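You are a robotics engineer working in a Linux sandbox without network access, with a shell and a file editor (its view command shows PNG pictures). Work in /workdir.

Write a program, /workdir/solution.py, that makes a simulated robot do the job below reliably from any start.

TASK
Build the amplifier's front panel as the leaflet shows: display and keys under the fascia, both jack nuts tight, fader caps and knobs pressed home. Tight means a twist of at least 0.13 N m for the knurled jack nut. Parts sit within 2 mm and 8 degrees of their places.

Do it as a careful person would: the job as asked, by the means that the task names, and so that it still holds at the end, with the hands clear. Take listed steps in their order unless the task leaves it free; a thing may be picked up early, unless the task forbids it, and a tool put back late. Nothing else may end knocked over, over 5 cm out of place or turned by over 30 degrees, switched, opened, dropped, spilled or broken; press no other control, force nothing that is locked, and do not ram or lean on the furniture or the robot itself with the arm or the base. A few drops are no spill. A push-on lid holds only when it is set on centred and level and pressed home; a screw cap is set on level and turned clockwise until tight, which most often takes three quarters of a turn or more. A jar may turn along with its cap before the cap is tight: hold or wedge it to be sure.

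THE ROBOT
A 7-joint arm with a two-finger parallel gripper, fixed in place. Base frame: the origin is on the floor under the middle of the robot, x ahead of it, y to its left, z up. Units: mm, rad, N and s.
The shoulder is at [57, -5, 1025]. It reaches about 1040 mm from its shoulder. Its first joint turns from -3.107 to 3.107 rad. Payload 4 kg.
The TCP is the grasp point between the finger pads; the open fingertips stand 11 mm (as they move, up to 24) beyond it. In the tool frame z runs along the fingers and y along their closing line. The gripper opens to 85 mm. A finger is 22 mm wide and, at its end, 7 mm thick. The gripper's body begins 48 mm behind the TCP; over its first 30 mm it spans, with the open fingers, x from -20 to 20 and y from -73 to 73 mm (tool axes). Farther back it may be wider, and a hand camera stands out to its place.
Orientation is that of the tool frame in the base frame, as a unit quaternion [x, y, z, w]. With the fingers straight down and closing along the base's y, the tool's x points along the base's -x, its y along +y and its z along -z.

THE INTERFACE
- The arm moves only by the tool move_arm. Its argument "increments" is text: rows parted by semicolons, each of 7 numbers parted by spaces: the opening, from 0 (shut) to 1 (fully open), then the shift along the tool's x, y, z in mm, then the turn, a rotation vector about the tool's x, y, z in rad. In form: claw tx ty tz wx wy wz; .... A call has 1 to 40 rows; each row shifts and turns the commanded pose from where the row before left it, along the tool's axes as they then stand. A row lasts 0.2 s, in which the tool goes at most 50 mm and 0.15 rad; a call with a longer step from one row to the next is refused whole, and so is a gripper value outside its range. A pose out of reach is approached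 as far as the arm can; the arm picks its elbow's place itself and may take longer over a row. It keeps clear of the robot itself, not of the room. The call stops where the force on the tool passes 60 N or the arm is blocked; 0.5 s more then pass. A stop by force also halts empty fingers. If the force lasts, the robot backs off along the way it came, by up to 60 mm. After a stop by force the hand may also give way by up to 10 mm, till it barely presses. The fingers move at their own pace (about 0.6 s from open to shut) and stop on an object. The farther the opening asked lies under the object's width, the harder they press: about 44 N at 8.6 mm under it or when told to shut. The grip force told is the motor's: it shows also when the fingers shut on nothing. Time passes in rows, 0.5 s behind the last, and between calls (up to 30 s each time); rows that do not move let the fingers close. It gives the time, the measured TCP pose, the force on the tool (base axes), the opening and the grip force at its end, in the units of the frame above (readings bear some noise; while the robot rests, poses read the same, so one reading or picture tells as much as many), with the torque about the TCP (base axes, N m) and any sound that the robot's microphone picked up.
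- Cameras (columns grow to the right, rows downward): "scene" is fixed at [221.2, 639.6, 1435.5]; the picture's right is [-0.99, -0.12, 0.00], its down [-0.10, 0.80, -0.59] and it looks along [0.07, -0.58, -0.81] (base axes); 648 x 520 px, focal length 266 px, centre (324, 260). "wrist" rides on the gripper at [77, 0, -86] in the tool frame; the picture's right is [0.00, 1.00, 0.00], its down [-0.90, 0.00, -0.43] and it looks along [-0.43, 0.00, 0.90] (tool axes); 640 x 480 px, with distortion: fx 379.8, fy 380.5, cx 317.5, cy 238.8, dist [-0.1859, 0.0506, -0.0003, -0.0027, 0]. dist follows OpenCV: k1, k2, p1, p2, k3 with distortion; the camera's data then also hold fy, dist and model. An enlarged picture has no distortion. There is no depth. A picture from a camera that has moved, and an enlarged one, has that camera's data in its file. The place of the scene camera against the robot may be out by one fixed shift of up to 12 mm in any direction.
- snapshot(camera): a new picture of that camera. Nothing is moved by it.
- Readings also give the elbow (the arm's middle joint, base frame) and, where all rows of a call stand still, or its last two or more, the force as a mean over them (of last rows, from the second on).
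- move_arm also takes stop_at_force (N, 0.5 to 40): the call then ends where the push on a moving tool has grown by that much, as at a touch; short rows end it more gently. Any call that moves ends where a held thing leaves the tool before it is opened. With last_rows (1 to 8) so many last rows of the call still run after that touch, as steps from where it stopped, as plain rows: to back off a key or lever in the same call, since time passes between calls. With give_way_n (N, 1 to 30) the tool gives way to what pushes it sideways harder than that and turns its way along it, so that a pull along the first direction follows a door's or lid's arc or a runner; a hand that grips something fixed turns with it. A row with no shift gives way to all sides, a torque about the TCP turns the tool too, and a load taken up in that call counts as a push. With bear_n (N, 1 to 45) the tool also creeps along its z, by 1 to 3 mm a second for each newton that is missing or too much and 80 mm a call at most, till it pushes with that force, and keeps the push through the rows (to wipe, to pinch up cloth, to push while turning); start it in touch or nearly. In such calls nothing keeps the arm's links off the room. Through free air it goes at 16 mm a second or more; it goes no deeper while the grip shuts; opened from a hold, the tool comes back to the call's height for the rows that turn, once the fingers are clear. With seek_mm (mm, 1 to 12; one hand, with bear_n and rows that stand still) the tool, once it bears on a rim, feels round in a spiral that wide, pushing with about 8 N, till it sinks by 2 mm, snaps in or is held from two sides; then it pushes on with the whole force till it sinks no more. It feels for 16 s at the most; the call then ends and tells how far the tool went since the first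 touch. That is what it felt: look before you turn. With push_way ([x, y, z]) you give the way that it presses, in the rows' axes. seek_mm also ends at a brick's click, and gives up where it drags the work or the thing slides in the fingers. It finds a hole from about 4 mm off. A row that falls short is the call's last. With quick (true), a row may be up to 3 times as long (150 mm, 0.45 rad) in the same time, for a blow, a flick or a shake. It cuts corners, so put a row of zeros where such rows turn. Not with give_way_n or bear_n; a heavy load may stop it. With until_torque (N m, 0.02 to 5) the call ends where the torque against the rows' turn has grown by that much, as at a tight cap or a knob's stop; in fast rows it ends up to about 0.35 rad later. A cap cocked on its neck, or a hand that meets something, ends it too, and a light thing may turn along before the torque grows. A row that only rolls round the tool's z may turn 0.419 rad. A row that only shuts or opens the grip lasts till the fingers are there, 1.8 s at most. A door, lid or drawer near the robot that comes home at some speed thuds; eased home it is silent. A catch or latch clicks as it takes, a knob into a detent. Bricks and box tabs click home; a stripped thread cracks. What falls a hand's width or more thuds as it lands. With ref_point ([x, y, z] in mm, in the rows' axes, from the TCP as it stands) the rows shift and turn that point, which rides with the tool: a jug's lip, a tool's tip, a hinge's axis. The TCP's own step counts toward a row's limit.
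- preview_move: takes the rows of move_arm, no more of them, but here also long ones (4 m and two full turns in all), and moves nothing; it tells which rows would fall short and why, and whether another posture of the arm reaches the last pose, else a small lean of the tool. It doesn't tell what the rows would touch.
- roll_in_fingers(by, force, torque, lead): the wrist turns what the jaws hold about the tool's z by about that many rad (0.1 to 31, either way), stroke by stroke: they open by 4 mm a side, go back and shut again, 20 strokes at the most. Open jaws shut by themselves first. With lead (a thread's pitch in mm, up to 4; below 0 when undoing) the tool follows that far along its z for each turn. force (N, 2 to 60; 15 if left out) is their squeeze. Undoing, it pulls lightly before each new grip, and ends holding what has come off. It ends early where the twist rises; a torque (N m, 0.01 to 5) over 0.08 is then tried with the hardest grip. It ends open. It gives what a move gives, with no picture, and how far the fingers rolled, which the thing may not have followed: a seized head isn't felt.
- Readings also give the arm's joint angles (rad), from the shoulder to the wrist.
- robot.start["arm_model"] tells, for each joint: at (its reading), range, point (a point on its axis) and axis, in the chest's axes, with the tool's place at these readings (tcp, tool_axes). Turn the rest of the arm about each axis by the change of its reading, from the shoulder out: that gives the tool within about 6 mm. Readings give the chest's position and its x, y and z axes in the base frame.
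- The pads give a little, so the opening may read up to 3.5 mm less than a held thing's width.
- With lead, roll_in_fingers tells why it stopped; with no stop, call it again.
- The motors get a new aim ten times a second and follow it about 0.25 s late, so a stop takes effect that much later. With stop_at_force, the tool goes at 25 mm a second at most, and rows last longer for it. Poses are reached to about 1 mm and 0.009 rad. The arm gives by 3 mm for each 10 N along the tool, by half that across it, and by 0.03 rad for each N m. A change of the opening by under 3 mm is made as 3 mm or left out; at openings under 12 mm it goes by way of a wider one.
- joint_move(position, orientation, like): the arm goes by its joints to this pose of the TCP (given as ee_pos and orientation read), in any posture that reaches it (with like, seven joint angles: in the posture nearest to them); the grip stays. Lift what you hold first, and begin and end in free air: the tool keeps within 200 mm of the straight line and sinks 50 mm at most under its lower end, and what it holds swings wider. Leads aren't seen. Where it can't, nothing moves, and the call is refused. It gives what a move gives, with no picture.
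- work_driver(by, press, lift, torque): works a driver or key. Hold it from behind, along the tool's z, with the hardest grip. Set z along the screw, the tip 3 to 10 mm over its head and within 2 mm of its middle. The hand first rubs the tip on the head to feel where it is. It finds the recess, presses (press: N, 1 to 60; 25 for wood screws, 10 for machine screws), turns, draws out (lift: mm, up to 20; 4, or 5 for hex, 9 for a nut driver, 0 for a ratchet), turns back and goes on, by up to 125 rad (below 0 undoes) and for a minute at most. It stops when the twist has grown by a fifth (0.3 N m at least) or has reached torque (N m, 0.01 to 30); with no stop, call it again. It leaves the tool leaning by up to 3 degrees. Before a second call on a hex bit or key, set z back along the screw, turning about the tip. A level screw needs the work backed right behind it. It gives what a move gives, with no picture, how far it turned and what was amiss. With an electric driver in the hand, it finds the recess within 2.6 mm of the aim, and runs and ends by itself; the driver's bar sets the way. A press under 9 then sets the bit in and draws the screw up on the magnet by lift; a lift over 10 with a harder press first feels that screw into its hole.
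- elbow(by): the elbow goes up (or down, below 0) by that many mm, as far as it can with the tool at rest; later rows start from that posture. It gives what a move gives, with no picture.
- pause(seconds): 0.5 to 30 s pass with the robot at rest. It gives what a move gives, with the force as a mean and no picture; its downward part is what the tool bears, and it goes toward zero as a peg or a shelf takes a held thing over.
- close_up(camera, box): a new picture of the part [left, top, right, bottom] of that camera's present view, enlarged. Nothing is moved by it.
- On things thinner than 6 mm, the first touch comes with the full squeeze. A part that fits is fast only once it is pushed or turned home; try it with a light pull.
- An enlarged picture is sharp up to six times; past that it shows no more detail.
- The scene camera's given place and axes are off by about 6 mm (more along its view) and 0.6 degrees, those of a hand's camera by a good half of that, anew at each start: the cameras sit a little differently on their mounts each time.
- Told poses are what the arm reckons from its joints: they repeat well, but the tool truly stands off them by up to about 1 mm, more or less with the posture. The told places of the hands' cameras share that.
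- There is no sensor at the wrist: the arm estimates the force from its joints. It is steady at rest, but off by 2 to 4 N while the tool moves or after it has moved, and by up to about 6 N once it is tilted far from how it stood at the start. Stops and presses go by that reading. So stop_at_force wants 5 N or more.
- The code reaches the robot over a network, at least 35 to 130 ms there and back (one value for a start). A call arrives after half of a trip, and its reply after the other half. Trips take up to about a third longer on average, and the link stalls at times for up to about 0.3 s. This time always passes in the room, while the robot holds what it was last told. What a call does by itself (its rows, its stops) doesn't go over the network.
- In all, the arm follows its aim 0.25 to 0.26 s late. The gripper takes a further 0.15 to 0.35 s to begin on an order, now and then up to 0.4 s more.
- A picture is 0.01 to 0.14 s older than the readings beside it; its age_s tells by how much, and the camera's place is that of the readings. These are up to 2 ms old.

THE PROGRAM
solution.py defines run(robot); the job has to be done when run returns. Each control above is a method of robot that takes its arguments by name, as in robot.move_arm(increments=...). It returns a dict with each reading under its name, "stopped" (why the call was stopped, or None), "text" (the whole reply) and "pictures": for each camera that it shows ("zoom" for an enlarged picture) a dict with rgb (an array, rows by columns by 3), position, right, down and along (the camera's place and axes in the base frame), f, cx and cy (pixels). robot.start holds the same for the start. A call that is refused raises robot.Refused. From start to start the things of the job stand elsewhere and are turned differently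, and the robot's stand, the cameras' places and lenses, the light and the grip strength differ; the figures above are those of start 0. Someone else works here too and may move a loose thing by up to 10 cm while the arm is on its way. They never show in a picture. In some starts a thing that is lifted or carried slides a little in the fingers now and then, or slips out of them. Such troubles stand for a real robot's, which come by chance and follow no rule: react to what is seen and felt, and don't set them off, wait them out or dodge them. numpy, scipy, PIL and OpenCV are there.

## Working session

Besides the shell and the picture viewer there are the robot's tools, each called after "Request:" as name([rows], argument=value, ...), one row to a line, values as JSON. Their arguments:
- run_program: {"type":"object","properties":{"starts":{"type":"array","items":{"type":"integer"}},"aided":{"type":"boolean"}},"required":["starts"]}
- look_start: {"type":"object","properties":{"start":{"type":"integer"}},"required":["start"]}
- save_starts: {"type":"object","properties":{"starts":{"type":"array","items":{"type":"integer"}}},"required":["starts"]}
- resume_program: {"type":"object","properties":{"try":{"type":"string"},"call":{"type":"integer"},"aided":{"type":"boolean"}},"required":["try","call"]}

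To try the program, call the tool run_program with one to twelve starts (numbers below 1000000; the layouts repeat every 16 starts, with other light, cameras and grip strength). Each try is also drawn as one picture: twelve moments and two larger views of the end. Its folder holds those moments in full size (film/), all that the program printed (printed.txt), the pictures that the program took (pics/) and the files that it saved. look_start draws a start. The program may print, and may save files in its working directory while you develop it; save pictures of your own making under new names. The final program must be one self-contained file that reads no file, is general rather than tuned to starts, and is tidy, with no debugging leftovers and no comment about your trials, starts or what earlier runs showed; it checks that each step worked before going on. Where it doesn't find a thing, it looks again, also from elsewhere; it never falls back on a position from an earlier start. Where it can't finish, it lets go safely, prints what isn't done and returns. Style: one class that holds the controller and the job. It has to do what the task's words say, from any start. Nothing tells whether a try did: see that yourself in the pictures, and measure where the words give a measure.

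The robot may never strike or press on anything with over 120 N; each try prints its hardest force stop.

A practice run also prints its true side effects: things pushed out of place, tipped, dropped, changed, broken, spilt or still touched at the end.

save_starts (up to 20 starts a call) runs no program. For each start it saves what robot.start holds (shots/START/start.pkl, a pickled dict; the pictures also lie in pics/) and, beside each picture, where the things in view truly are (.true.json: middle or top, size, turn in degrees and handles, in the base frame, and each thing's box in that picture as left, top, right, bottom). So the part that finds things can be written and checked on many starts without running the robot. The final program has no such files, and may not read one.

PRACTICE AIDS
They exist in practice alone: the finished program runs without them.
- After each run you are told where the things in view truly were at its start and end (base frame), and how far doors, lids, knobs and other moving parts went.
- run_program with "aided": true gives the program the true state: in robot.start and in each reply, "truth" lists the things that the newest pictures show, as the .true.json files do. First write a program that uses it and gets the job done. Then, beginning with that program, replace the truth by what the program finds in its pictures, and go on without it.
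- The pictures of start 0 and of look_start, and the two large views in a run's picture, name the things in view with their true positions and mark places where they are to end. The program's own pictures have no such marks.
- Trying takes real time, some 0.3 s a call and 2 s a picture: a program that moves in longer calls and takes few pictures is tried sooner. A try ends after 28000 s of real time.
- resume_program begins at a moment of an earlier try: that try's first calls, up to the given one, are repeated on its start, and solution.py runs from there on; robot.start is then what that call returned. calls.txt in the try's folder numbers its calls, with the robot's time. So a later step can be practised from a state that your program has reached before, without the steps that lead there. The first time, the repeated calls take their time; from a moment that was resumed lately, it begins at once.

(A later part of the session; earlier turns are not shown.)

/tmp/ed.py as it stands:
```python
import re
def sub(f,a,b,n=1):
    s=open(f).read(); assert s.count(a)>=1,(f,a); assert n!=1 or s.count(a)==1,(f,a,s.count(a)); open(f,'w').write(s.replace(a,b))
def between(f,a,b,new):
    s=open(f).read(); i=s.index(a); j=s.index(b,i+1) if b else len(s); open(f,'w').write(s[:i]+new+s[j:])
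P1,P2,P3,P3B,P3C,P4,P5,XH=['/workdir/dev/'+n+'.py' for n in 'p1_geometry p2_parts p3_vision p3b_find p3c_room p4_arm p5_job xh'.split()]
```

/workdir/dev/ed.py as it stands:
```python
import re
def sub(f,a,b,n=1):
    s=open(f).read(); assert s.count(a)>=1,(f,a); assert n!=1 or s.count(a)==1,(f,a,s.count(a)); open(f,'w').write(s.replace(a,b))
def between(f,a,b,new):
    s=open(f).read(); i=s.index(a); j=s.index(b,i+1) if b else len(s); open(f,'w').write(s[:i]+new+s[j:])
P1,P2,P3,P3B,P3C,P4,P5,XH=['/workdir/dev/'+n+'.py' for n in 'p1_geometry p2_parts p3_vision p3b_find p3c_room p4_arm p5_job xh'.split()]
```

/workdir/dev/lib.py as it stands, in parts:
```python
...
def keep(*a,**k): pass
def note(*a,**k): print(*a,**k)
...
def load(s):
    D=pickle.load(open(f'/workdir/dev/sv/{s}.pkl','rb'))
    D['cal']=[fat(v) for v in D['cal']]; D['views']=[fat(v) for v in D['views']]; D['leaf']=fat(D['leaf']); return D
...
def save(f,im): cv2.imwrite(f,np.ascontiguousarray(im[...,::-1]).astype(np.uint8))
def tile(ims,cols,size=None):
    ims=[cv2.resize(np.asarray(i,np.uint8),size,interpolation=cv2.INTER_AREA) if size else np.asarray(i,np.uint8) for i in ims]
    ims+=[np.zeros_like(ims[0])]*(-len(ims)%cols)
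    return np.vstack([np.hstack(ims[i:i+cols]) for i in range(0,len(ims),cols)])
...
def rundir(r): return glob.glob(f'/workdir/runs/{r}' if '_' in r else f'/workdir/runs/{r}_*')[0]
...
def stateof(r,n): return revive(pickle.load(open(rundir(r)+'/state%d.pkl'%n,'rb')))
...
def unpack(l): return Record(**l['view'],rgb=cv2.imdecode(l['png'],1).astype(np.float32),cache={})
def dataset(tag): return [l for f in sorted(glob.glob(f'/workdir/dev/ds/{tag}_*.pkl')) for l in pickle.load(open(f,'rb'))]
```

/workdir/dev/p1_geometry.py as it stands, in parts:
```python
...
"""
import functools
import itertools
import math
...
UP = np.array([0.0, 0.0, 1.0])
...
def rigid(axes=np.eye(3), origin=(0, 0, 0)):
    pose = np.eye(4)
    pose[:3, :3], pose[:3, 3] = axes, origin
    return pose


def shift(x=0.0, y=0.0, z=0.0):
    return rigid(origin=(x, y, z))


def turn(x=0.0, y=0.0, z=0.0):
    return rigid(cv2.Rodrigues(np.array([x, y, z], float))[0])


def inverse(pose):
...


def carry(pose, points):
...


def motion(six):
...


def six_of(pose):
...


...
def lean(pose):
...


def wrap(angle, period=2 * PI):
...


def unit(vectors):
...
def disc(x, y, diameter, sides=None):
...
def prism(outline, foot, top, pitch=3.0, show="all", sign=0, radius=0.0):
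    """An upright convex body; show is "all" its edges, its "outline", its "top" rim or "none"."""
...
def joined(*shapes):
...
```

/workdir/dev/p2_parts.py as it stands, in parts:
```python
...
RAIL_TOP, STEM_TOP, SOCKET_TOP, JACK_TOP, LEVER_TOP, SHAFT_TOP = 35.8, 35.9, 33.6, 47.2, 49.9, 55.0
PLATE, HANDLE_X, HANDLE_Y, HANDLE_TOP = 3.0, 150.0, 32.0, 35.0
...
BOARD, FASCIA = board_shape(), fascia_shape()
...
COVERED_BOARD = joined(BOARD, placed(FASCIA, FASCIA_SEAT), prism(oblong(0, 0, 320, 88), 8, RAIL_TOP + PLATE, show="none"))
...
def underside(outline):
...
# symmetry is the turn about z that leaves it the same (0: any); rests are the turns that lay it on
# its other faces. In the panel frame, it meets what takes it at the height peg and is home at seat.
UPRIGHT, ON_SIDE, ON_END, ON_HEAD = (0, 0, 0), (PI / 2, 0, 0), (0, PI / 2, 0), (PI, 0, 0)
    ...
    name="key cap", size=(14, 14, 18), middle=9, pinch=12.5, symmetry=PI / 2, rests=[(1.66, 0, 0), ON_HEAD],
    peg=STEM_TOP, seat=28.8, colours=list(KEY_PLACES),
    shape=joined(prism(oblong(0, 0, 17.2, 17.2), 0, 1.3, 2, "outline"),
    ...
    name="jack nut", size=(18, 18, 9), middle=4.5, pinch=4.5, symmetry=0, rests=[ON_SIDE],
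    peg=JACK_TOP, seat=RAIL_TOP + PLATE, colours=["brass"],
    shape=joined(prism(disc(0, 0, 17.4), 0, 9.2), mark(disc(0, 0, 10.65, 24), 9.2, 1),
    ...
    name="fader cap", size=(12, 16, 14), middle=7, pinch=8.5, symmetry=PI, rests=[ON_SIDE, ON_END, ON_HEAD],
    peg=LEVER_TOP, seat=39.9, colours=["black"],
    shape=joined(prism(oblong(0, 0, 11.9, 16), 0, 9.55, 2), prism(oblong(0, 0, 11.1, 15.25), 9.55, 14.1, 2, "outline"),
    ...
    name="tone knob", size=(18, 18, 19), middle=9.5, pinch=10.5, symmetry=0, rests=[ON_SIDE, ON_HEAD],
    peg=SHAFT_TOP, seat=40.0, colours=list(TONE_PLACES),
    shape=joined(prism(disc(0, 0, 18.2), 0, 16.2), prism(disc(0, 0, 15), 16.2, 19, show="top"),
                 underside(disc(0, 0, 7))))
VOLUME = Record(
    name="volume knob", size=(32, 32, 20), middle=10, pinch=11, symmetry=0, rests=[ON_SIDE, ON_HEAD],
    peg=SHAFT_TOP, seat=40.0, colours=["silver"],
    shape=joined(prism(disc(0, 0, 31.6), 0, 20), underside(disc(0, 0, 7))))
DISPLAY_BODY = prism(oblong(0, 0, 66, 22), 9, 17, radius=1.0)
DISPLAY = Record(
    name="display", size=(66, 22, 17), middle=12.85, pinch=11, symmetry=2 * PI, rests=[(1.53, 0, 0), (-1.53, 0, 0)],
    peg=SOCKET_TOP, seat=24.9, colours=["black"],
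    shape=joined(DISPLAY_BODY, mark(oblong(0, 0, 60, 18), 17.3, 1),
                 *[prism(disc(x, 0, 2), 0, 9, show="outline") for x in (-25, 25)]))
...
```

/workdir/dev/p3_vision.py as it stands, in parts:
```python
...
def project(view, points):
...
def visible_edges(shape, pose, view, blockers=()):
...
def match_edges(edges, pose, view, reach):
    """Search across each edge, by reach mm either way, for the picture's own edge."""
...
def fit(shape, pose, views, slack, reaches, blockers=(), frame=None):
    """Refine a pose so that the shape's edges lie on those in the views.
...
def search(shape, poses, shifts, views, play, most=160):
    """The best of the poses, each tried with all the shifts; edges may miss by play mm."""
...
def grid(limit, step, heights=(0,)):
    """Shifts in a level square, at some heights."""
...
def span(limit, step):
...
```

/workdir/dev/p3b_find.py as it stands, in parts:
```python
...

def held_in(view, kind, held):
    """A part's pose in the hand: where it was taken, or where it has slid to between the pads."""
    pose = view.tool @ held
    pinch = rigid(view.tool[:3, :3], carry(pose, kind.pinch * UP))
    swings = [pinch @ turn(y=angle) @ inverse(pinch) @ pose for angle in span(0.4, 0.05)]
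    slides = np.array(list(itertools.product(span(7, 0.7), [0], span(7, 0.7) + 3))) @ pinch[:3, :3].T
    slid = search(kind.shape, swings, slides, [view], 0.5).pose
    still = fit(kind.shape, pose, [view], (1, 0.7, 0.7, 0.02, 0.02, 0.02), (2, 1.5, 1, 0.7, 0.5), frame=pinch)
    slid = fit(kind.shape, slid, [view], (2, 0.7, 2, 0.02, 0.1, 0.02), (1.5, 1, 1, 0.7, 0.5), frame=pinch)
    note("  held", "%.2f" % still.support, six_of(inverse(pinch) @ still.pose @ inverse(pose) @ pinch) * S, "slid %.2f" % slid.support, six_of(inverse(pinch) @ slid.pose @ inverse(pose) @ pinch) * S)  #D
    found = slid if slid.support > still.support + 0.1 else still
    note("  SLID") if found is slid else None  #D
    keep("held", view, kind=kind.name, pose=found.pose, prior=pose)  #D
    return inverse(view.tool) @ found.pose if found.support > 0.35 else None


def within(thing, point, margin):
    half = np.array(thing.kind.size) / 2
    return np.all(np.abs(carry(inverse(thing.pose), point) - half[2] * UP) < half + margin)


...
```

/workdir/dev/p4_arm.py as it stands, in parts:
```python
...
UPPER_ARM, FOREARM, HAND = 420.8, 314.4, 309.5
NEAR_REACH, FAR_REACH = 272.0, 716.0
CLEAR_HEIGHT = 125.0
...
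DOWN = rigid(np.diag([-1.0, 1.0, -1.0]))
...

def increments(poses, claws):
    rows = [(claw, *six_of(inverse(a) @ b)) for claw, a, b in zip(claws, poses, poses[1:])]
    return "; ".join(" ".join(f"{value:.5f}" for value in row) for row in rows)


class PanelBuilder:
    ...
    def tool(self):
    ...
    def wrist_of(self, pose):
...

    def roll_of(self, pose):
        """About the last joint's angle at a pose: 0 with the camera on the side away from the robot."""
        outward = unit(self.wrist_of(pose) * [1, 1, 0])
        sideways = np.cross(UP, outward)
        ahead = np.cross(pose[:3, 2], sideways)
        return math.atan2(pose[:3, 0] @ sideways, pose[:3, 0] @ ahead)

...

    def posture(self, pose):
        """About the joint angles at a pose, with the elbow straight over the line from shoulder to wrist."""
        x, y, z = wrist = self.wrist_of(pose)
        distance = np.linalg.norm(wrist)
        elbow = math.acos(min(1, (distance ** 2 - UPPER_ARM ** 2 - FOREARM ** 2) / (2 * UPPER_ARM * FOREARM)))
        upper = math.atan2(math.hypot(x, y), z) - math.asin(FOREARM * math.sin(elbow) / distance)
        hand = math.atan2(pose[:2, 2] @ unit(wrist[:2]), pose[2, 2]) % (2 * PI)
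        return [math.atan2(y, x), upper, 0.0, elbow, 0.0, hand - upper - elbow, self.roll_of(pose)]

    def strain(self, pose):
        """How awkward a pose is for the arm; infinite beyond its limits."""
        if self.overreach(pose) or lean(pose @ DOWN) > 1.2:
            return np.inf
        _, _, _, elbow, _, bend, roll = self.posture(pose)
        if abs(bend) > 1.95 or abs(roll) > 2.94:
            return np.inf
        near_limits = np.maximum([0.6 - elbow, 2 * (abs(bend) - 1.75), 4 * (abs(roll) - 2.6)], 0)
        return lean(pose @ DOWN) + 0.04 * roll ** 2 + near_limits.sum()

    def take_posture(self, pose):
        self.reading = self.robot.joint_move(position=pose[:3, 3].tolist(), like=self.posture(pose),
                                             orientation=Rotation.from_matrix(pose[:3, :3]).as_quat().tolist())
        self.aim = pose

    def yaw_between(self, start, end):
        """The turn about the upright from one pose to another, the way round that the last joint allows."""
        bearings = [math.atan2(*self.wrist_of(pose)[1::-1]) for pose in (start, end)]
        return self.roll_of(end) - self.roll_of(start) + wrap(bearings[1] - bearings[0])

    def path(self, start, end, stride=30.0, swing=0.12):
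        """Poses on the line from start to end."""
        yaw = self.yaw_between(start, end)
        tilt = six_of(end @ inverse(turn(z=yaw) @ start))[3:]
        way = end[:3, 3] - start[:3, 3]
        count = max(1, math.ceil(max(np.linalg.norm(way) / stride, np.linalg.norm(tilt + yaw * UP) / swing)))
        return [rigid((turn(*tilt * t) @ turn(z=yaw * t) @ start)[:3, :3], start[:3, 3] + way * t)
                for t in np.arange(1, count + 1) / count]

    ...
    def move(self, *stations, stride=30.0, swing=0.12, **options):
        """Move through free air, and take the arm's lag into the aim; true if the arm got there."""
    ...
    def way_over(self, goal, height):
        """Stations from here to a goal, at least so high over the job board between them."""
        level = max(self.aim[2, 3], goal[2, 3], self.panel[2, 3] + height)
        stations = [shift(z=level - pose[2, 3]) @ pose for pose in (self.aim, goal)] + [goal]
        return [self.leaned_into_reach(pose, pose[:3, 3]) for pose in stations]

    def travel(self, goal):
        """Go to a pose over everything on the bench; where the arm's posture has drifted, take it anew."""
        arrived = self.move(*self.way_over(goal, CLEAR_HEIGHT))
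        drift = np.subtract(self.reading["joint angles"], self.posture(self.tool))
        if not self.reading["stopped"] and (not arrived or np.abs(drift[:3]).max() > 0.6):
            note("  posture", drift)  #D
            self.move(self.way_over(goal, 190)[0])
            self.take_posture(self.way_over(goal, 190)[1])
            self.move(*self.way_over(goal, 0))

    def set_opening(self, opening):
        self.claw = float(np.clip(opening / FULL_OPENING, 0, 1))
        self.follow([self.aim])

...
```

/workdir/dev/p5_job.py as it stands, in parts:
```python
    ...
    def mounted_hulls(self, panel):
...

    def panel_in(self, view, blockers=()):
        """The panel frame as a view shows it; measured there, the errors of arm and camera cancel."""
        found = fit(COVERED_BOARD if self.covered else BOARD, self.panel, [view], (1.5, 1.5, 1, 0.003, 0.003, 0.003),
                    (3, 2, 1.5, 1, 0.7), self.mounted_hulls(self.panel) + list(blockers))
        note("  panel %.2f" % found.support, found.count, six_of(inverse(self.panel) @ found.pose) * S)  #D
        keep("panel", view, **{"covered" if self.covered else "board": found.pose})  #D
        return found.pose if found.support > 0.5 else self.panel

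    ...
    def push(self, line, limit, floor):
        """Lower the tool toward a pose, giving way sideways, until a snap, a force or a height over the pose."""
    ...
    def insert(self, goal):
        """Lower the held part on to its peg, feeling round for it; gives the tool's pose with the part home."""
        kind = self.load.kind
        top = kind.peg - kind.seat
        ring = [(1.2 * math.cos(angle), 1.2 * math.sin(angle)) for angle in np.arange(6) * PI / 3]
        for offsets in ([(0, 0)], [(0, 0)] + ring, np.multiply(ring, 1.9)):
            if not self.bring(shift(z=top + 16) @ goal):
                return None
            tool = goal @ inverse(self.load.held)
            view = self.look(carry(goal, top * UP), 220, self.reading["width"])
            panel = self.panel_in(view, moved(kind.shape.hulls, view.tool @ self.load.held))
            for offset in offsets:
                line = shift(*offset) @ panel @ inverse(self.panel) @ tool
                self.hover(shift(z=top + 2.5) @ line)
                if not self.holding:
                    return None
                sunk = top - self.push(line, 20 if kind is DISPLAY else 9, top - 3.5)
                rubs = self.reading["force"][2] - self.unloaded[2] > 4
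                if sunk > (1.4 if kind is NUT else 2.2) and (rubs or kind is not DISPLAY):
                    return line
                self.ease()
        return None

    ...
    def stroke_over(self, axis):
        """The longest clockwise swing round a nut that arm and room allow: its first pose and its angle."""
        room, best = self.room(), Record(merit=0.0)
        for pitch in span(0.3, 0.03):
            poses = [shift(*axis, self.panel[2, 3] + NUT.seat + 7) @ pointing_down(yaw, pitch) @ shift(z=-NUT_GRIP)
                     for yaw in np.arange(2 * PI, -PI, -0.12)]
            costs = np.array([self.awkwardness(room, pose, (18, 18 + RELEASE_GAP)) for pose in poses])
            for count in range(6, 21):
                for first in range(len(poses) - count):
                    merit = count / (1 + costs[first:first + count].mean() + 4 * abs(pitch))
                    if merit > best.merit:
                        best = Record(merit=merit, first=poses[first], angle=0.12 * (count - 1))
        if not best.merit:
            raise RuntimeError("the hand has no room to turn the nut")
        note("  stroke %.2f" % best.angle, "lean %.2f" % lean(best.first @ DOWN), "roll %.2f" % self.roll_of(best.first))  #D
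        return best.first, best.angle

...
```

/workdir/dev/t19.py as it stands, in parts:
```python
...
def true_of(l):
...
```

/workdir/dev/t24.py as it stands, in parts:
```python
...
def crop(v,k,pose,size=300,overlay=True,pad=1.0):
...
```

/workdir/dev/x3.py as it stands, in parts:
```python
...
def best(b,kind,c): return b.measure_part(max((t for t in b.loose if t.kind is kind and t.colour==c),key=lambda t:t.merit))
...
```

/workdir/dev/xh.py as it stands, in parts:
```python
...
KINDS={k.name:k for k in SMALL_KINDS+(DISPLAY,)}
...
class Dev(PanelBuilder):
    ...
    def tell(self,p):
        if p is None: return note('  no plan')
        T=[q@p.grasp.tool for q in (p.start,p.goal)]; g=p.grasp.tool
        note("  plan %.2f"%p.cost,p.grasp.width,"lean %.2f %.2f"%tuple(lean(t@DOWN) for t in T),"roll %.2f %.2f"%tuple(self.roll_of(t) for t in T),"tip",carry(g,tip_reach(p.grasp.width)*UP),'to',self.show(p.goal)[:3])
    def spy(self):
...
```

View /tmp/a.png

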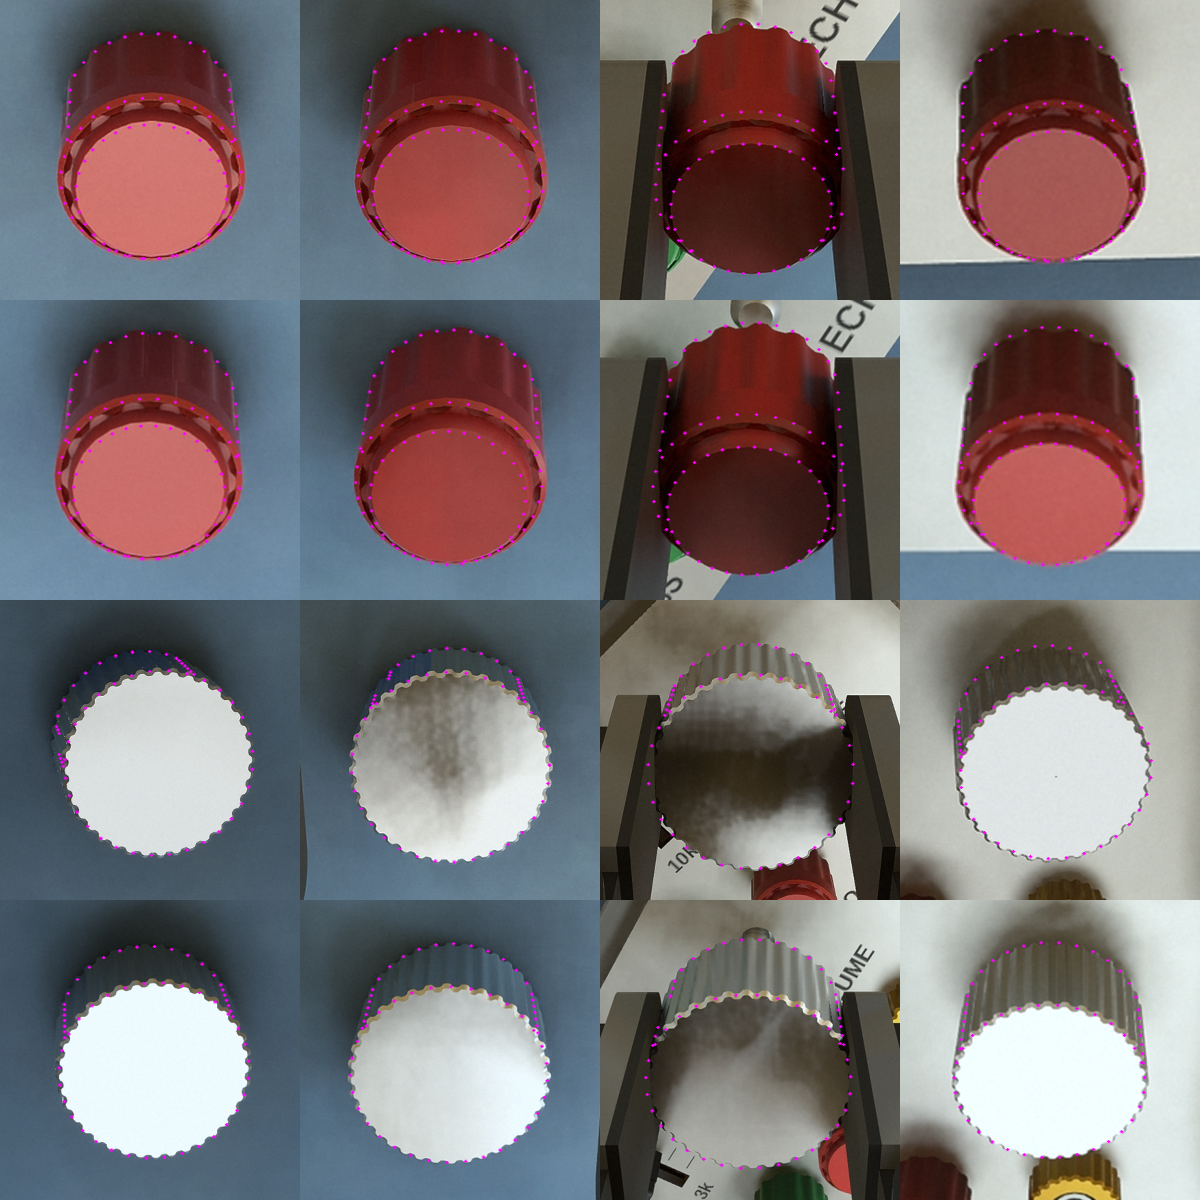

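```bash
cd /workdir && cat > dev/t25.py <<'E'
import glob,re,sys,collections,numpy as np
np.set_printoptions(precision=2,suppress=True)
R=collections.defaultdict(list); H=collections.defaultdict(list)
for d in sorted(glob.glob(f'/workdir/runs/{sys.argv[1]}*')):
    step=None; prev=[]
    for l in open(d+'/notes.txt'):
        w=l.split()
        if not w: continue
        if w[0]=='==': step=[k for k in('display','key','fascia','nut','fader','tone','volume') if k in l][0]
        if w[0]=='panel' and step: pan=[float(x) for x in re.findall(r'-?[\d.]+',l.split('[')[1])]
        if w[0]=='check' and float(w[1])>.4: H[step].append([float(x) for x in re.findall(r'-?[\d.]+',l.split('[')[1])][:3]+[pan[2]])
        if w[0]=='push' and (prev[-2:]==['panel','push'] or step=='nut'):
            P=np.array([[float(x) for x in re.findall(r'-?[\d.]+',p)] for p in l.split('|')])
            i=np.argmax(P[:,5]>3.5); R[step].append(np.r_[P[i,:2],P[i,3:5],P[-1,:3],P[-1,3:5],pan[2]])
        prev.append(w[0])
for k,v in R.items(): print(k,len(v),'touch xy,F; end xyz,F; panel z',np.median(v,0),'sd',np.std(v,0)[:2],'check',np.median(H[k],0),np.std(H[k],0)[2].round(2))
E
python dev/t25.py 020; cat > dev/t26.py <<'E'
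exec(open('/workdir/dev/lib.py').read())
def dims(make,theta,items,reaches=(1,.7,.5,.5,.4)):
    theta=np.array(theta,float); th0=theta.copy(); n=len(theta); X=np.zeros((len(items),6))
    for reach in reaches:
        sh=make(theta); D=[]
        for j in range(n):
            for d in(1e-3,-1e-3):
                e=make(theta+d*np.eye(n)[j]).edges
                if len(e)==len(sh.edges): break
            D.append((e[:,:3]-sh.edges[:,:3])/d)
        D=np.array(D); A=np.eye(n)/1.0; B=(theta-th0); st=[]; sup=[]
        for (v,P,sl),x in zip(items,X):
            Q=P@motion(x*sl); E=visible_edges(sh,Q,v); idx=[np.argmin(np.abs(sh.edges[:,:3]-p).sum(1)) for p in E[:,:3]]; m=match_edges(E,Q,v,reach)
            f=lambda t,x:((project(v,carry(P@motion(x*sl),m.points+np.tensordot(t,D[:,idx],1)))-m.target)*m.across).sum(1)/m.scale
            r=f(np.zeros(n),x); Jt=np.stack([(f(1e-3*e,x)-r)/1e-3 for e in np.eye(n)],1); Jx=np.stack([(f(np.zeros(n),x+1e-3*e)-r)/1e-3 for e in np.eye(6)],1)
            w=m.weight/(1+(r/(.4*reach))**2)**2/.4**2; sup.append(np.mean((m.weight>.22)&(abs(r)<.25)))
            Hx=np.linalg.inv(Jx.T@(Jx*w[:,None])+np.eye(6)); C=Jt.T@(Jx*w[:,None]); gx=Jx.T@(w*r)+x
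            A+=Jt.T@(Jt*w[:,None])-C@Hx@C.T; B=B+Jt.T@(w*r)-C@Hx@gx; st.append((Hx,C,gx))
        dt=-np.linalg.solve(A,B); theta+=dt
        for x,(Hx,C,gx) in zip(X,st): x-=Hx@(gx+C.T@dt)
        print(theta,np.mean(sup).round(2))
    return theta,X
if __name__=='__main__':
    items=[]
    for tag,sl in(('take',(2,2,.3,.005,.005,.01)),('held',(1,1,.5,.01,.01,.01))):
        items+=[(unpack(l),l['pose'] if tag=='take' else l['prior'],np.array(sl)) for l in dataset(tag) if l.get('kind')=='tone knob' and l['run'][:3]=='020' and (tag=='take' or np.abs(l['pose']-l['prior']).max()<1.5)][:22]
    make=lambda t:joined(prism(disc(0,0,t[0]),0,t[1]-1,show='outline'),prism(disc(0,0,t[2]),t[1]-1,t[1],show='top'),prism(disc(0,0,t[3]),t[1],t[4],show='top'))
    th,X=dims(make,[17.8,16.2,18.6,15.2,19],items,(1,.7,.7,.5,.5,.5,.4,.4))
    print(np.mean([x*i[2] for x,i in zip(X,items)][22:],0))
E
python dev/t26.py
```

```text
key 40 touch xy,F; end xyz,F; panel z [ 0.1   0.1  -1.   -2.   -0.2  -0.2   0.2  -1.   -4.   -0.03] sd [0.22 0.18] check [-0.01  0.02  0.48  0.18] 0.12
nut 15 touch xy,F; end xyz,F; panel z [ 0.    0.    0.   -1.    0.1   0.    5.5   0.   -3.    0.59] sd [0.36 0.27] check [ 0.04 -0.01 -0.49  0.2 ] 0.6
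fader 35 touch xy,F; end xyz,F; panel z [-0.1  -0.3  -2.   -3.   -0.3  -0.6   0.   -3.   -5.    0.54] sd [0.32 0.42] check [-0.06  0.03  0.87  0.39] 0.83
tone 21 touch xy,F; end xyz,F; panel z [-0.2  -0.2  -1.   -3.   -0.3  -0.6   0.1  -3.   -5.    0.67] sd [0.43 0.31] check [-0.04  0.03  1.42  0.18] 0.76
volume 19 touch xy,F; end xyz,F; panel z [-0.1   0.   -1.   -1.    0.    0.   14.2  -2.   -3.    0.17] sd [0.37 0.34] check [-0.02 -0.02  0.79  0.39] 0.59
display 6 touch xy,F; end xyz,F; panel z [ 0.15  0.   -1.   -4.5   0.35 -0.05  0.4  -1.   -3.    0.06] sd [0.56 0.29] check [ 0.05 -0.06  0.23  0.2 ] 1.85
[17.98 16.29 18.52 15.25 18.96] 0.51
[18.07 16.22 18.53 15.22 18.87] 0.63
[18.13 16.19 18.54 15.2  18.82] 0.65
[18.14 16.15 18.62 15.17 18.85] 0.73
[18.15 16.15 18.69 15.15 18.88] 0.76
[18.18 16.19 18.74 15.13 18.92] 0.78
[18.2  16.26 18.76 15.11 18.97] 0.81
[18.24 16.3  18.77 15.09 18.99] 0.81
[ 0.02  0.13 -0.03 -0.    0.   -0.  ]
```

```bash
cd /workdir && cat > /tmp/v.py <<'E'
__name__='x'
exec(open('/workdir/dev/t24.py').read())
ims=[]
for r,tags in(('44',('close','take','held')),('39',('held',))):
  for tag in tags:
    L=[l for l in pickle.load(open(f'/workdir/dev/ds/{tag}_020_start{r}.pkl','rb')) if l.get('kind')=='volume knob']
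    for l in L[1:3]: ims.append(crop(unpack(l),VOLUME,l['pose'],pad=.85))
save('/tmp/a.png',tile(ims,4))
E
python /tmp/v.py; sed -n '/== 17 /,$p' runs/020_start39/notes.txt | grep -v " id \|stock" | head -16 | cut -c1-330;  sed -n '/== 17 /,$p' runs/020_start44/notes.txt | grep -v " id [^v]" | head -16 | cut -c1-230
```

```text
== 17 volume knob call 673 log 138 t 1026.1 cpu 48
  plan 1.04 32 lean 0.26 0.26 roll -0.10 -0.25 tip [-1.04  0.    7.1 ] to [112.  19.  40.]
  take 0.53 [-0.1   0.16  0.  ]
  grip 32.0 [-0.22 -0.   -0.31  0.   -2.9   0.  ] [-1.8, 1.1, -0.3]
  held 0.44 [-0.1   0.08 -0.09  0.9   0.12  0.07] slid 0.69 [  -2.03    0.05    0.7     0.12 -157.56   -0.02]
  SLID
  panel 0.84 58 [ 1.21  2.12  0.22 -0.39  0.01  0.33]
  push -0.1,0.1,17.7 F0,0,0 | 0.1,0.2,16.1 F-0,0,1 | 0.2,0.0,13.3 F0,-0,1 | -0.3,-0.2,12.9 F-0,1,4 | -0.3,-0.2,12.9 F-1,-0,7 | -0.3,-0.2,12.9 F-2,-2,10
  held 0.75 [ 0.05  0.11 -0.05  0.59 -0.32  0.26] slid 0.75 [ 0.14  0.1  -0.16  0.53 -2.7   0.24]
  panel 0.86 30 [-0.08  1.83  0.11 -0.4  -0.08  0.99]
  push 0.5,-0.6,17.9 F0,0,0 | 0.6,-0.4,15.4 F-1,-1,-0 | -0.7,0.1,13.2 F-0,0,0 | -0.5,0.3,12.9 F-1,2,2 | -0.1,0.3,12.8 F-3,-1,4 | -0.1,0.2,12.8 F-3,-0,6 | -0.1,0.2,12.8 F-4,-2,10
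  push 0.2,-0.3,18.2 F0,0,0 | 0.1,-0.4,15.1 F-1,1,1 | -0.2,0.3,13.9 F0,0,1 | -0.5,0.3,12.9 F0,0,4 | -0.5,0.3,12.9 F-0,0,6 | -0.3,0.2,12.9 F-2,-2,10
  push -0.0,0.1,17.5 F0,0,0 | 0.4,0.3,15.5 F0,0,1 | -0.5,-0.2,13.7 F-0,2,2 | 0.6,0.7,12.8 F-2,1,3 | 0.5,0.7,12.8 F-0,1,4 | 0.6,0.6,12.8 F-1,1,7 | 0.6,0.6,12.8 F-2,-2,10
  push 0.3,0.1,17.7 F0,0,0 | -0.5,-0.3,15.6 F-0,-1,1 | -0.1,0.4,13.4 F-0,-2,1 | -0.1,0.6,12.5 F0,-2,3 | -0.1,0.5,12.5 F-1,-3,6 | -0.1,0.5,12.5 F-2,-5,9
  push -0.1,0.5,12.5 F-2,-5,9 | -0.1,0.4,12.4 F-2,-5,14 | 0.6,0.9,11.9 F-2,-4,16 | 0.9,1.4,11.2 F-2,-3,16 | 0.9,1.4,11.1 F-1,-2,18 | 0.8,1.5,11.0 F-2,-4,20
  panel 0.78 52 [ 1.12  1.92  0.14 -0.85 -0.38 -0.17]
== 17 volume knob call 661 log 136 t 1008.7 cpu 44
    id volume knob silver (0, 0, 0) 0.71 0.97
  plan 0.28 32 lean 0.00 0.00 roll -0.21 -0.62 tip [0. 0. 7.] to [112.  19.  40.]
  take 0.68 [ 0.36 -0.03 -0.  ]
  grip 31.7 [ 0.24  0.   -0.04 -0.    0.55  0.  ] [1.3, -0.1, 1.3]
  ** call 671 move_arm stopped in row 6: the held thing left the tool; the commanded pose is now the measured one w 0.0 [532.8, -474.0, 874.1]
  posture [-0.48  0.07 -0.63 -0.02  0.03 -0.01 -0.09]
  posture [-1.13 -0.12 -0.81 -0.02 -0.4   0.1   0.58]
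stock bla-fad(-383,-231)0.27 bla-fad(-412,-20)0.27 sil-vol(193,5)0.78 bla-fad~(192,28)0.28
    id volume knob silver (0, 0, 0) 0.71 0.99
  plan 0.20 32 lean 0.00 0.00 roll -0.50 -0.62 tip [0. 0. 7.] to [112.  19.  40.]
  take 0.69 [ 0.01 -0.24 -0.  ]
  grip 32.0 [-0.06 -0.   -0.14 -0.    3.96  0.  ] [0.5, 0.1, 0.9]
  held 0.52 [-0.35 -0.05 -0.1   0.98  0.28 -0.34] slid 0.71 [-0.72 -0.3   0.37 -0.82 20.21 -0.42]
  SLID
  panel 0.85 89 [ 0.57  3.17  0.02 -0.53 -0.42 -0.68]
```

View /tmp/a.png

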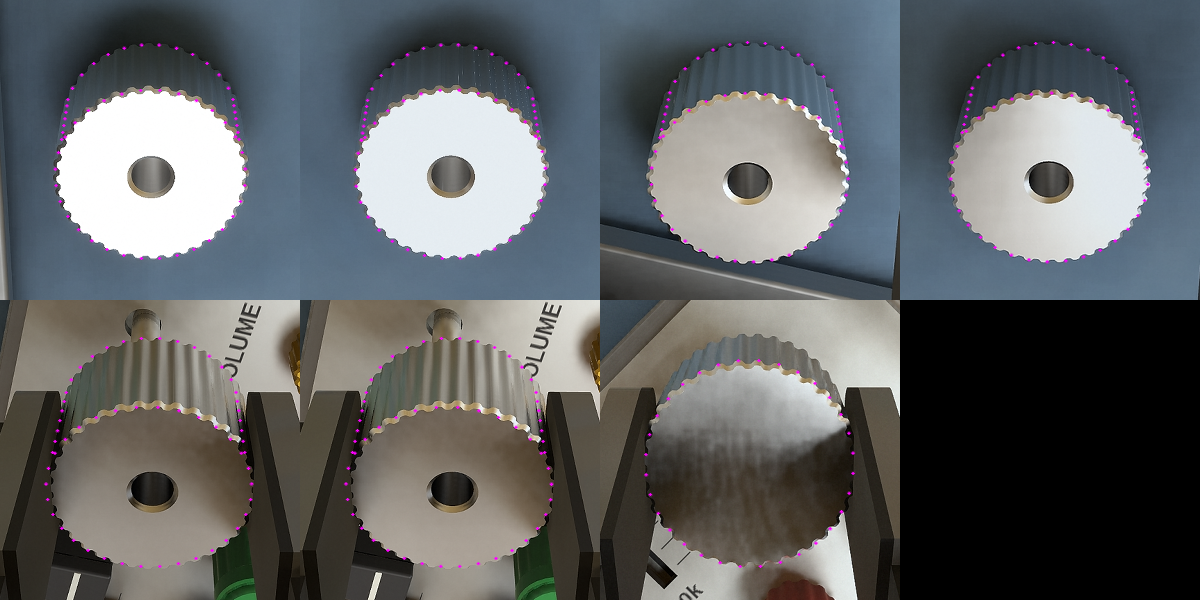

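```bash
cd /workdir && cat > /tmp/v.py <<'E'
__name__='x'
exec(open('/workdir/dev/t26.py').read())
items=[]
for tag,sl in(('take',(2,2,.3,.005,.005,.01)),('held',(1,1,.5,.01,.01,.01))):
    seen=set()
    for l in dataset(tag):
        if l.get('kind')=='volume knob' and l['run'] not in seen:
            seen.add(l['run']); items.append((unpack(l),l['pose'] if tag=='take' else l['prior'],np.array(sl)))
make=lambda t:joined(prism(disc(0,0,t[0],48),t[1],19.2,2,show='outline'),prism(disc(0,0,t[2],48),19.2,t[3],2,show='top'))
th,X=dims(make,[31.7,0.6,30.4,20],items,(1,.7,.7,.5,.5,.5))
print(np.array([x*i[2] for x,i in zip(X,items)])[:,:3])
E
python /tmp/v.py
```

```text
[31.79  0.44 30.86 19.94] 0.36
[31.81  0.43 31.05 19.8 ] 0.47
[31.82  0.42 31.23 19.7 ] 0.51
[31.82  0.51 31.33 19.68] 0.59
[31.8   0.53 31.44 19.65] 0.6
[31.78  0.47 31.51 19.61] 0.61
[[-0.1  -0.25 -0.02]
 [-0.01 -0.17  0.05]
 [-0.08 -0.13  0.02]
 [-0.46 -0.27 -0.02]
 [-0.18 -0.13 -0.01]
 [-0.36 -0.11  0.  ]
 [ 0.55  0.29 -0.07]
 [ 0.03  0.24  0.06]
 [ 0.33  0.   -0.02]
 [ 0.19 -0.03  0.15]
 [ 0.2   0.04  0.04]
 [ 0.28 -0.13 -0.01]
 [ 0.45 -0.16  0.17]]
```

```bash
cd /workdir && python - <<'E'
exec(open('/workdir/dev/ed.py').read())
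sub(P2,'''    shape=joined(prism(disc(0, 0, 18.2), 0, 16.2), prism(disc(0, 0, 15), 16.2, 19, show="top"),
                 underside(disc(0, 0, 7))))''','''    shape=joined(prism(disc(0, 0, 18.1), 0, 15.3, show="outline"), prism(disc(0, 0, 18.8), 15.3, 16.3, show="top"),
                 prism(disc(0, 0, 15.1), 16.3, 19, show="top"), underside(disc(0, 0, 8))))''')
sub(P2,'''    shape=joined(prism(disc(0, 0, 31.6), 0, 20), underside(disc(0, 0, 7))))''','''    shape=joined(prism(disc(0, 0, 31.6), 0.45, 19.65), prism(disc(0, 0, 28), 0, 20, show="none"),
                 underside(disc(0, 0, 8))))''')
E
cat > dev/t27.py <<'E'
__name__='x'
exec(open('/workdir/dev/t19.py').read())
out=[]
for i,l in enumerate(dataset('held')):
    if l['run'][:3]<'020': continue
    t=true_of(l); kind=KINDS[l['kind']]; view=unpack(l); pose=l['prior']
    pinch = rigid(view.tool[:3, :3], carry(pose, kind.pinch * UP))
    swings = [pinch @ turn(y=angle) @ inverse(pinch) @ pose for angle in span(0.4, 0.05)]
    slides = np.array(list(itertools.product(span(7, 0.7), [0], span(7, 0.7) + 3))) @ pinch[:3, :3].T
    slid = search(kind.shape, swings, slides, [view], 0.5).pose
    still = fit(kind.shape, pose, [view], (1, 0.7, 0.7, 0.02, 0.02, 0.02), (2, 1.5, 1, 0.7, 0.5), frame=pinch)
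    slid = fit(kind.shape, slid, [view], (2, 0.7, 2, 0.02, 0.1, 0.02), (1.5, 1, 1, 0.7, 0.5), frame=pinch)
    d=[six_of(inverse(pinch) @ f.pose @ inverse(pose) @ pinch)[[0,2,4]]*[1,1,57.3] for f in(still,slid)]
    e=((t['centre']-carry(pose,kind.size[2]/2*UP))@pinch[:3,:3])[[0,2]].round(1) if t else None
    if slid.support>still.support+.07 or slid.count>1.15*still.count or (t and abs(e).max()>1.9):
        print(i,l['run'][-2:],kind.name[:4],'still %.2f %d'%(still.support,still.count),d[0].round(1),'slid %.2f %d'%(slid.support,slid.count),d[1].round(1),'true',e,t and t['tilt'],'%.0f'%math.degrees(lean(pose)))
E
python dev/t27.py
```

```text
32 33 disp still 0.50 36 [-0.6 -0.2  0.1] slid 0.65 101 [ -3.4  -1.9 -13.2] true [-4.4 -1.6] 13 0
49 33 volu still 0.57 31 [ 0.2 -0.  -0. ] slid 0.72 39 [ 1.4 -1.6  0.7] true [0.3 0.6] 0 0
50 36 disp still 0.48 71 [-0.5 -0.2 -0.1] slid 0.62 94 [-0.6 -0.6  3.7] true [-0.2 -0.9] 34 39
64 36 tone still 0.76 62 [0.  0.  0.2] slid 0.83 68 [-1.2  1.7  0.2] true [-0.6  0.6] 0 0
66 36 tone still 0.74 59 [0.3 0.2 0. ] slid 0.60 49 [-2.   3.4  4.5] true [-26.8  30.3] 0 0
67 36 volu still 0.42 21 [-0.2 -0.1  0. ] slid 0.56 29 [-0.1 -0.2  2. ] true None None 0
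74 37 jack still 0.48 36 [-0.2 -0.1  0. ] slid 0.64 48 [-1.6  1.5  1.6] true [-0.4  0. ] 0 0
76 37 fade still 0.74 64 [-0.1 -0.   0. ] slid 0.85 73 [-1.1  1.3  1. ] true [0.3 0.1] 0 0
84 37 tone still 0.14 11 [ 0.1  0.  -0. ] slid 0.76 61 [-1.9  7.5 -0.7] true [-25.6  30.6] 0 0
102 39 volu still 0.44 23 [0.2 0.1 0. ] slid 0.74 25 [-1.3 -0.2 -8.2] true [ 0.7 -1.5] 0 0
103 39 volu still 0.75 24 [-0.  -0.1 -0. ] slid 0.72 23 [ 0.1 -0.6 -2.6] true [ 3.4 -2. ] 9 0
110 40 jack still 0.53 40 [0.1 0.  0. ] slid 0.55 42 [-0.2  0.3  1.9] true [ 2.2 -0.7] 0 0
119 40 tone still 0.32 26 [ 0.4  0.1 -0.1] slid 0.79 62 [-0.2  4.3  0.3] true [-24.5  30.3] 0 0
155 44 volu still 0.54 30 [-0.2 -0.1 -0.1] slid 0.66 37 [ 0.  -0.5  0.5] true [-1.6 -0.5] 180 0
164 44 volu still 0.54 30 [ 0.  0. -0.] slid 0.66 37 [-0.8  0.8 -2.2] true [-1.   0.1] 180 0
167 44 volu still 0.54 30 [-0.1 -0.1  0. ] slid 0.66 37 [-0.1  0.   0.5] true [-0.7  0.4] 180 0
170 44 volu still 0.55 31 [-0.2 -0.2  0. ] slid 0.62 35 [ 0.2 -0.9  0.3] true [-0.5 -1. ] 179 0
173 44 volu still 0.55 31 [ 0.1 -0.  -0.1] slid 0.66 37 [ 0.7 -1.3 -0.9] true [ 0.2 -0.9] 179 0
174 44 volu still 0.46 26 [-0.  -0.1 -0. ] slid 0.64 36 [ 0.2 -0.3 -2.2] true [-1.  -0.3] 179 0
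```

```bash
cd /workdir && python - <<'E'
exec(open('/workdir/dev/ed.py').read())
sub(P1,"import functools\n","import contextlib\nimport functools\n")
between(P4,"    def roll_of(self","    def take_posture",'''    def posture(self, pose):
        """The joint angles at a pose, with the elbow straight over the line from shoulder to wrist."""
        x, y, z = wrist = self.wrist_of(pose)
        distance, bearing = np.linalg.norm(wrist), math.atan2(y, x)
        elbow = math.acos(np.clip((distance ** 2 - UPPER_ARM ** 2 - FOREARM ** 2) / (2 * UPPER_ARM * FOREARM), -1, 1))
        upper = math.acos(z / distance) - math.atan2(FOREARM * math.sin(elbow), UPPER_ARM + FOREARM * math.cos(elbow))
        hand = turn(y=-upper - elbow) @ turn(z=-bearing) @ pose
        return [bearing, upper, 0.0, elbow, -math.atan2(hand[1, 2], hand[0, 2]), lean(hand),
                math.atan2(hand[2, 1], hand[2, 0])]

    def overreach(self, pose):
        """1 if the wrist would lie too far out or be bent too much, -1 if too close in or too little, else 0."""
        distance = np.linalg.norm(self.wrist_of(pose))
        if not NEAR_REACH < distance < FAR_REACH:
            return np.sign(distance - NEAR_REACH)
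        twist, bend = self.posture(pose)[4:6]
        return 1 if bend > 1.95 else -int(math.sin(bend) * math.cos(twist) < 0.12)

    def leaned_into_reach(self, pose, pivot):
        axis = unit(np.cross(pivot - self.shoulder, UP))
        swing = shift(*pivot) @ turn(*(axis * 0.01 * self.overreach(pose))) @ shift(*-pivot)
        for _ in range(70):
            if not self.overreach(pose):
                break
            pose = swing @ pose
        return pose

    def strain(self, pose):
        """How awkward a pose is for the arm; infinite beyond its limits."""
        if lean(pose @ DOWN) > 1.2 or self.overreach(pose):
            return np.inf
        elbow, _, bend, roll = self.posture(pose)[3:]
        near_limits = np.maximum([0.6 - elbow, 2 * (bend - 1.75), 4 * (abs(roll) - 2.6)], 0)
        return np.inf if abs(roll) > 2.94 else lean(pose @ DOWN) + 0.04 * roll ** 2 + near_limits.sum()

''')
between(P4,"        bearings = [math.atan2","    def path(",'''        first, last = self.posture(start), self.posture(end)
        rough = last[6] - first[6] + wrap(last[0] - first[0])
        return rough + six_of(end @ inverse(turn(z=rough) @ start))[5]

''')
sub(P4,'''def increments(''','''def righted(pose):
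    """The tool's pose, leaning by 0.3 rad at most."""
    axis = unit(np.cross(UP, pose[:3, 2]))
    return rigid((turn(*axis * max(0.0, lean(pose @ DOWN) - 0.3)) @ pose)[:3, :3], pose[:3, 3])


def increments(''')
sub(P4,"stations = [shift(z=level - pose[2, 3]) @ pose for pose","stations = [shift(z=level - pose[2, 3]) @ righted(pose) for pose")
between(P4,"    def travel(self","    def set_opening",'''    def travel(self, goal):
        """Go to a pose over everything on the bench; where the arm's posture has drifted, take it anew."""
        arrived = self.move(*self.way_over(goal, CLEAR_HEIGHT))
        drift = np.subtract(self.reading["joint angles"], self.posture(self.tool))
        if not self.reading["stopped"] and (not arrived or np.abs(drift[4:]).max() > 0.7):
            note("  posture", drift)  #D
            lifted, over, goal = self.way_over(goal, 190)
            self.move(lifted)
            with contextlib.suppress(self.robot.Refused):
                self.take_posture(over)
            self.move(over, goal)

''')
sub(P5,"self.roll_of(best.first)","self.posture(best.first)[6]")
sub(XH,"self.roll_of(t)","self.posture(t)[6]")
between(P3B,"def held_in(","def within(",'''def held_in(view, kind, held):
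    """A part's pose in the hand: where it was taken, or where it has sunk or swung to between the pads."""
    pose = view.tool @ held
    pinch = rigid(view.tool[:3, :3], carry(pose, kind.pinch * UP))
    swings = [pinch @ turn(y=angle) @ inverse(pinch) @ pose for angle in span(0.4, 0.05)]
    slides = np.array(list(itertools.product(span(7, 0.7), [0], span(7, 0.7) + 3))) @ pinch[:3, :3].T
    sunk = search(kind.shape, [pose], np.outer(np.arange(0, 10, 0.4), -UP), [view], 0.5).pose
    swung = search(kind.shape, swings, slides, [view], 0.5).pose
    fits = [fit(kind.shape, start, [view], (0.7, 0.7, 1, 0.02, 0.02, 0.02), (2, 1.5, 1, 0.7, 0.5), frame=pinch)
            for start in (pose, sunk)]
    fits.append(fit(kind.shape, swung, [view], (2, 0.7, 2, 0.02, 0.1, 0.02), (1.5, 1, 1, 0.7, 0.5), frame=pinch))
    found = fits[np.argmax([found.count * likelihood for found, likelihood in zip(fits, (1, 0.8, 0.6))])]
    note("  held", *["%.2f/%d" % (f.support, f.count) for f in fits], six_of(inverse(pinch) @ found.pose @ inverse(pose) @ pinch) * S)  #D
    note("  SLID") if found is not fits[0] else None  #D
    keep("held", view, kind=kind.name, pose=found.pose, prior=pose)  #D
    return inverse(view.tool) @ found.pose if found.support > 0.35 else None


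''')
sub(P2,"at the height peg and is home at seat.","at the height peg, has surely\n# entered it under the height entry, and is home at seat.")
for a,e in(("peg=STEM_TOP, seat=28.8",32.6),("peg=JACK_TOP, seat=RAIL_TOP + PLATE",45.8),("peg=LEVER_TOP, seat=39.9",46),("peg=SOCKET_TOP, seat=24.9",31.4)):
    sub(P2,a,a.replace(", seat",f", entry={e}, seat"))
sub(P2,"peg=SHAFT_TOP, seat=40.0","peg=SHAFT_TOP, entry=50, seat=40.0",2)
sub(P5,"        top = kind.peg - kind.seat\n","        top, entry = kind.peg - kind.seat, kind.entry - kind.seat\n")
between(P5,"                sunk = top - self.push","                    return line",'''                height = self.push(line, 20 if kind is DISPLAY else 9, entry - 2)
                rubs = self.reading["force"][2] - self.unloaded[2] > 4
                if height < entry and (rubs or kind is not DISPLAY):
''')
between(P5,"    def panel_in(self","        note(\"  panel",'''    def panel_in(self, view, blockers=()):
        """The panel frame as a view shows it; measured there, the errors of arm and camera cancel."""
        shape, blockers = COVERED_BOARD if self.covered else BOARD, self.mounted_hulls(self.panel) + list(blockers)
        rough = search(shape, [self.panel], grid(6, 0.5), [view], 0.5, 300).pose
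        found = max((fit(shape, pose, [view], (1.5, 1.5, 0.5, 0.003, 0.003, 0.005), (2, 1.5, 1, 0.7), blockers)
                     for pose in (self.panel, rough)), key=lambda found: found.support)
''')
E
cat > dev/t28.py <<'E'
exec(open('/workdir/dev/lib.py').read())
import io,contextlib as cl
for r in ('33','36','37','39','40','42','44','47'):
    run='020_start'+r; St=[stateof(run,n) for n in range(18) if os.path.exists(rundir(run)+'/state%d.pkl'%n)]; out=[]; t=time.time()
    for l in pickle.load(open(f'/workdir/dev/ds/panel_{run}.pkl','rb')):
        b=[s for s in St if s.calls<=l['view']['call']][-1]; old=l.get('covered',l.get('board')); f=io.StringIO()
        with cl.redirect_stdout(f): new=b.panel_in(unpack(l))
        d=six_of(inverse(old)@new)[:3]; sup=float(f.getvalue().split()[1])
        if abs(d).max()>.6 or sup<.6: out.append('%d:%.2f%s'%(b.skip,sup,d.round(1)))
    print(r,*out,'%.0fs'%(time.time()-t))
E
python dev/t28.py; cat dev/t18.py
```

```text
33 5s
36 15:0.76[-0.1 -0.1 -0.7] 5s
37 4s
39 5s
40 4s
42 4s
44 0:0.52[ 0.  -0.1 -0. ] 17:0.74[0. 3. 0.] 17:0.76[0.1 2.9 0.2] 17:0.76[0.  3.4 0. ] 17:0.79[0.1 3.5 0.1] 17:0.73[0.  3.5 0.1] 17:0.75[ 0.1  3.6 -0. ] 17:0.75[0.1 5.3 0.1] 17:0.80[0.1 3.7 0.2] 17:0.72[0.1 3.5 0.2] 17:0.78[0.1 4.7 0. ] 17:0.79[0.1 3.5 0. ] 17:0.78[-0.   3.5 -0. ] 17:0.76[0.1 3.6 0.1] 17:0.79[0.1 4.9 0. ] 17:0.80[0.1 5.1 0.2] 17:0.76[0.1 5.1 0.1] 17:0.75[0.1 4.7 0.1] 7s
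47 2s
exec(open('/workdir/dev/lib.py').read())
r='017_start16'; b=stateof(r,0); L=logof(r); d=Record(kind=DISPLAY,colour='black',pose=[l for l in L if l['tag']=='display'][0]['pose'])
b.loose=[o for o in b.loose if not overlap(d,o)]
print(b.show(d.pose), carry(inverse(b.panel),b.shoulder)); print(b.stock())
room=b.room(d); im=cv2.applyColorMap(np.clip((room.grown[1]+12)*5,0,255).astype(np.uint8),cv2.COLORMAP_JET)
for s in free_spots(room,6): cv2.circle(im,tuple(int(v) for v in s-room.origin),5,(255,255,255),-1)
cv2.imwrite('/tmp/a.png',im[::-1][150:700,150:1100])
room=b.room(d); G=list(grasps_of(DISPLAY)); ok={}
for g in G:
    c=b.cheapest(room,[d.pose],g,TAKE_GAP)[0]
    if c<np.inf:
        z=g.tool[:3,2]; k=(g.width,round(math.degrees(math.atan2(z[1] if g.width>40 else z[0],z[2]))),int(np.sign(g.tool[0 if g.width>40 else 1,1]))); ok[k]=min(ok.get(k,9),round(c+g.cost,1))
print(sorted(ok.items()))
good=[g for g in G if b.cheapest(room,[d.pose],g,TAKE_GAP)[0]<np.inf]
print(len(good))
for g in good:
    z=g.tool[:3,2]; a=round(math.degrees(math.atan2(z[1],z[2])))
    if a<=-25:
        out=[]
        for roll in (1.7,-1.7,PI/2,-PI/2,1.45,-1.45):
            c,p=b.cheapest(room,b.bench_poses(room,DISPLAY,(roll,0,0)),g,RELEASE_GAP); out.append(round(c,1))
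        print(a,carry(g.tool,tip_reach(66)*UP),round(g.cost,2),round(b.cheapest(room,[d.pose],g,TAKE_GAP)[0],2),out)
```

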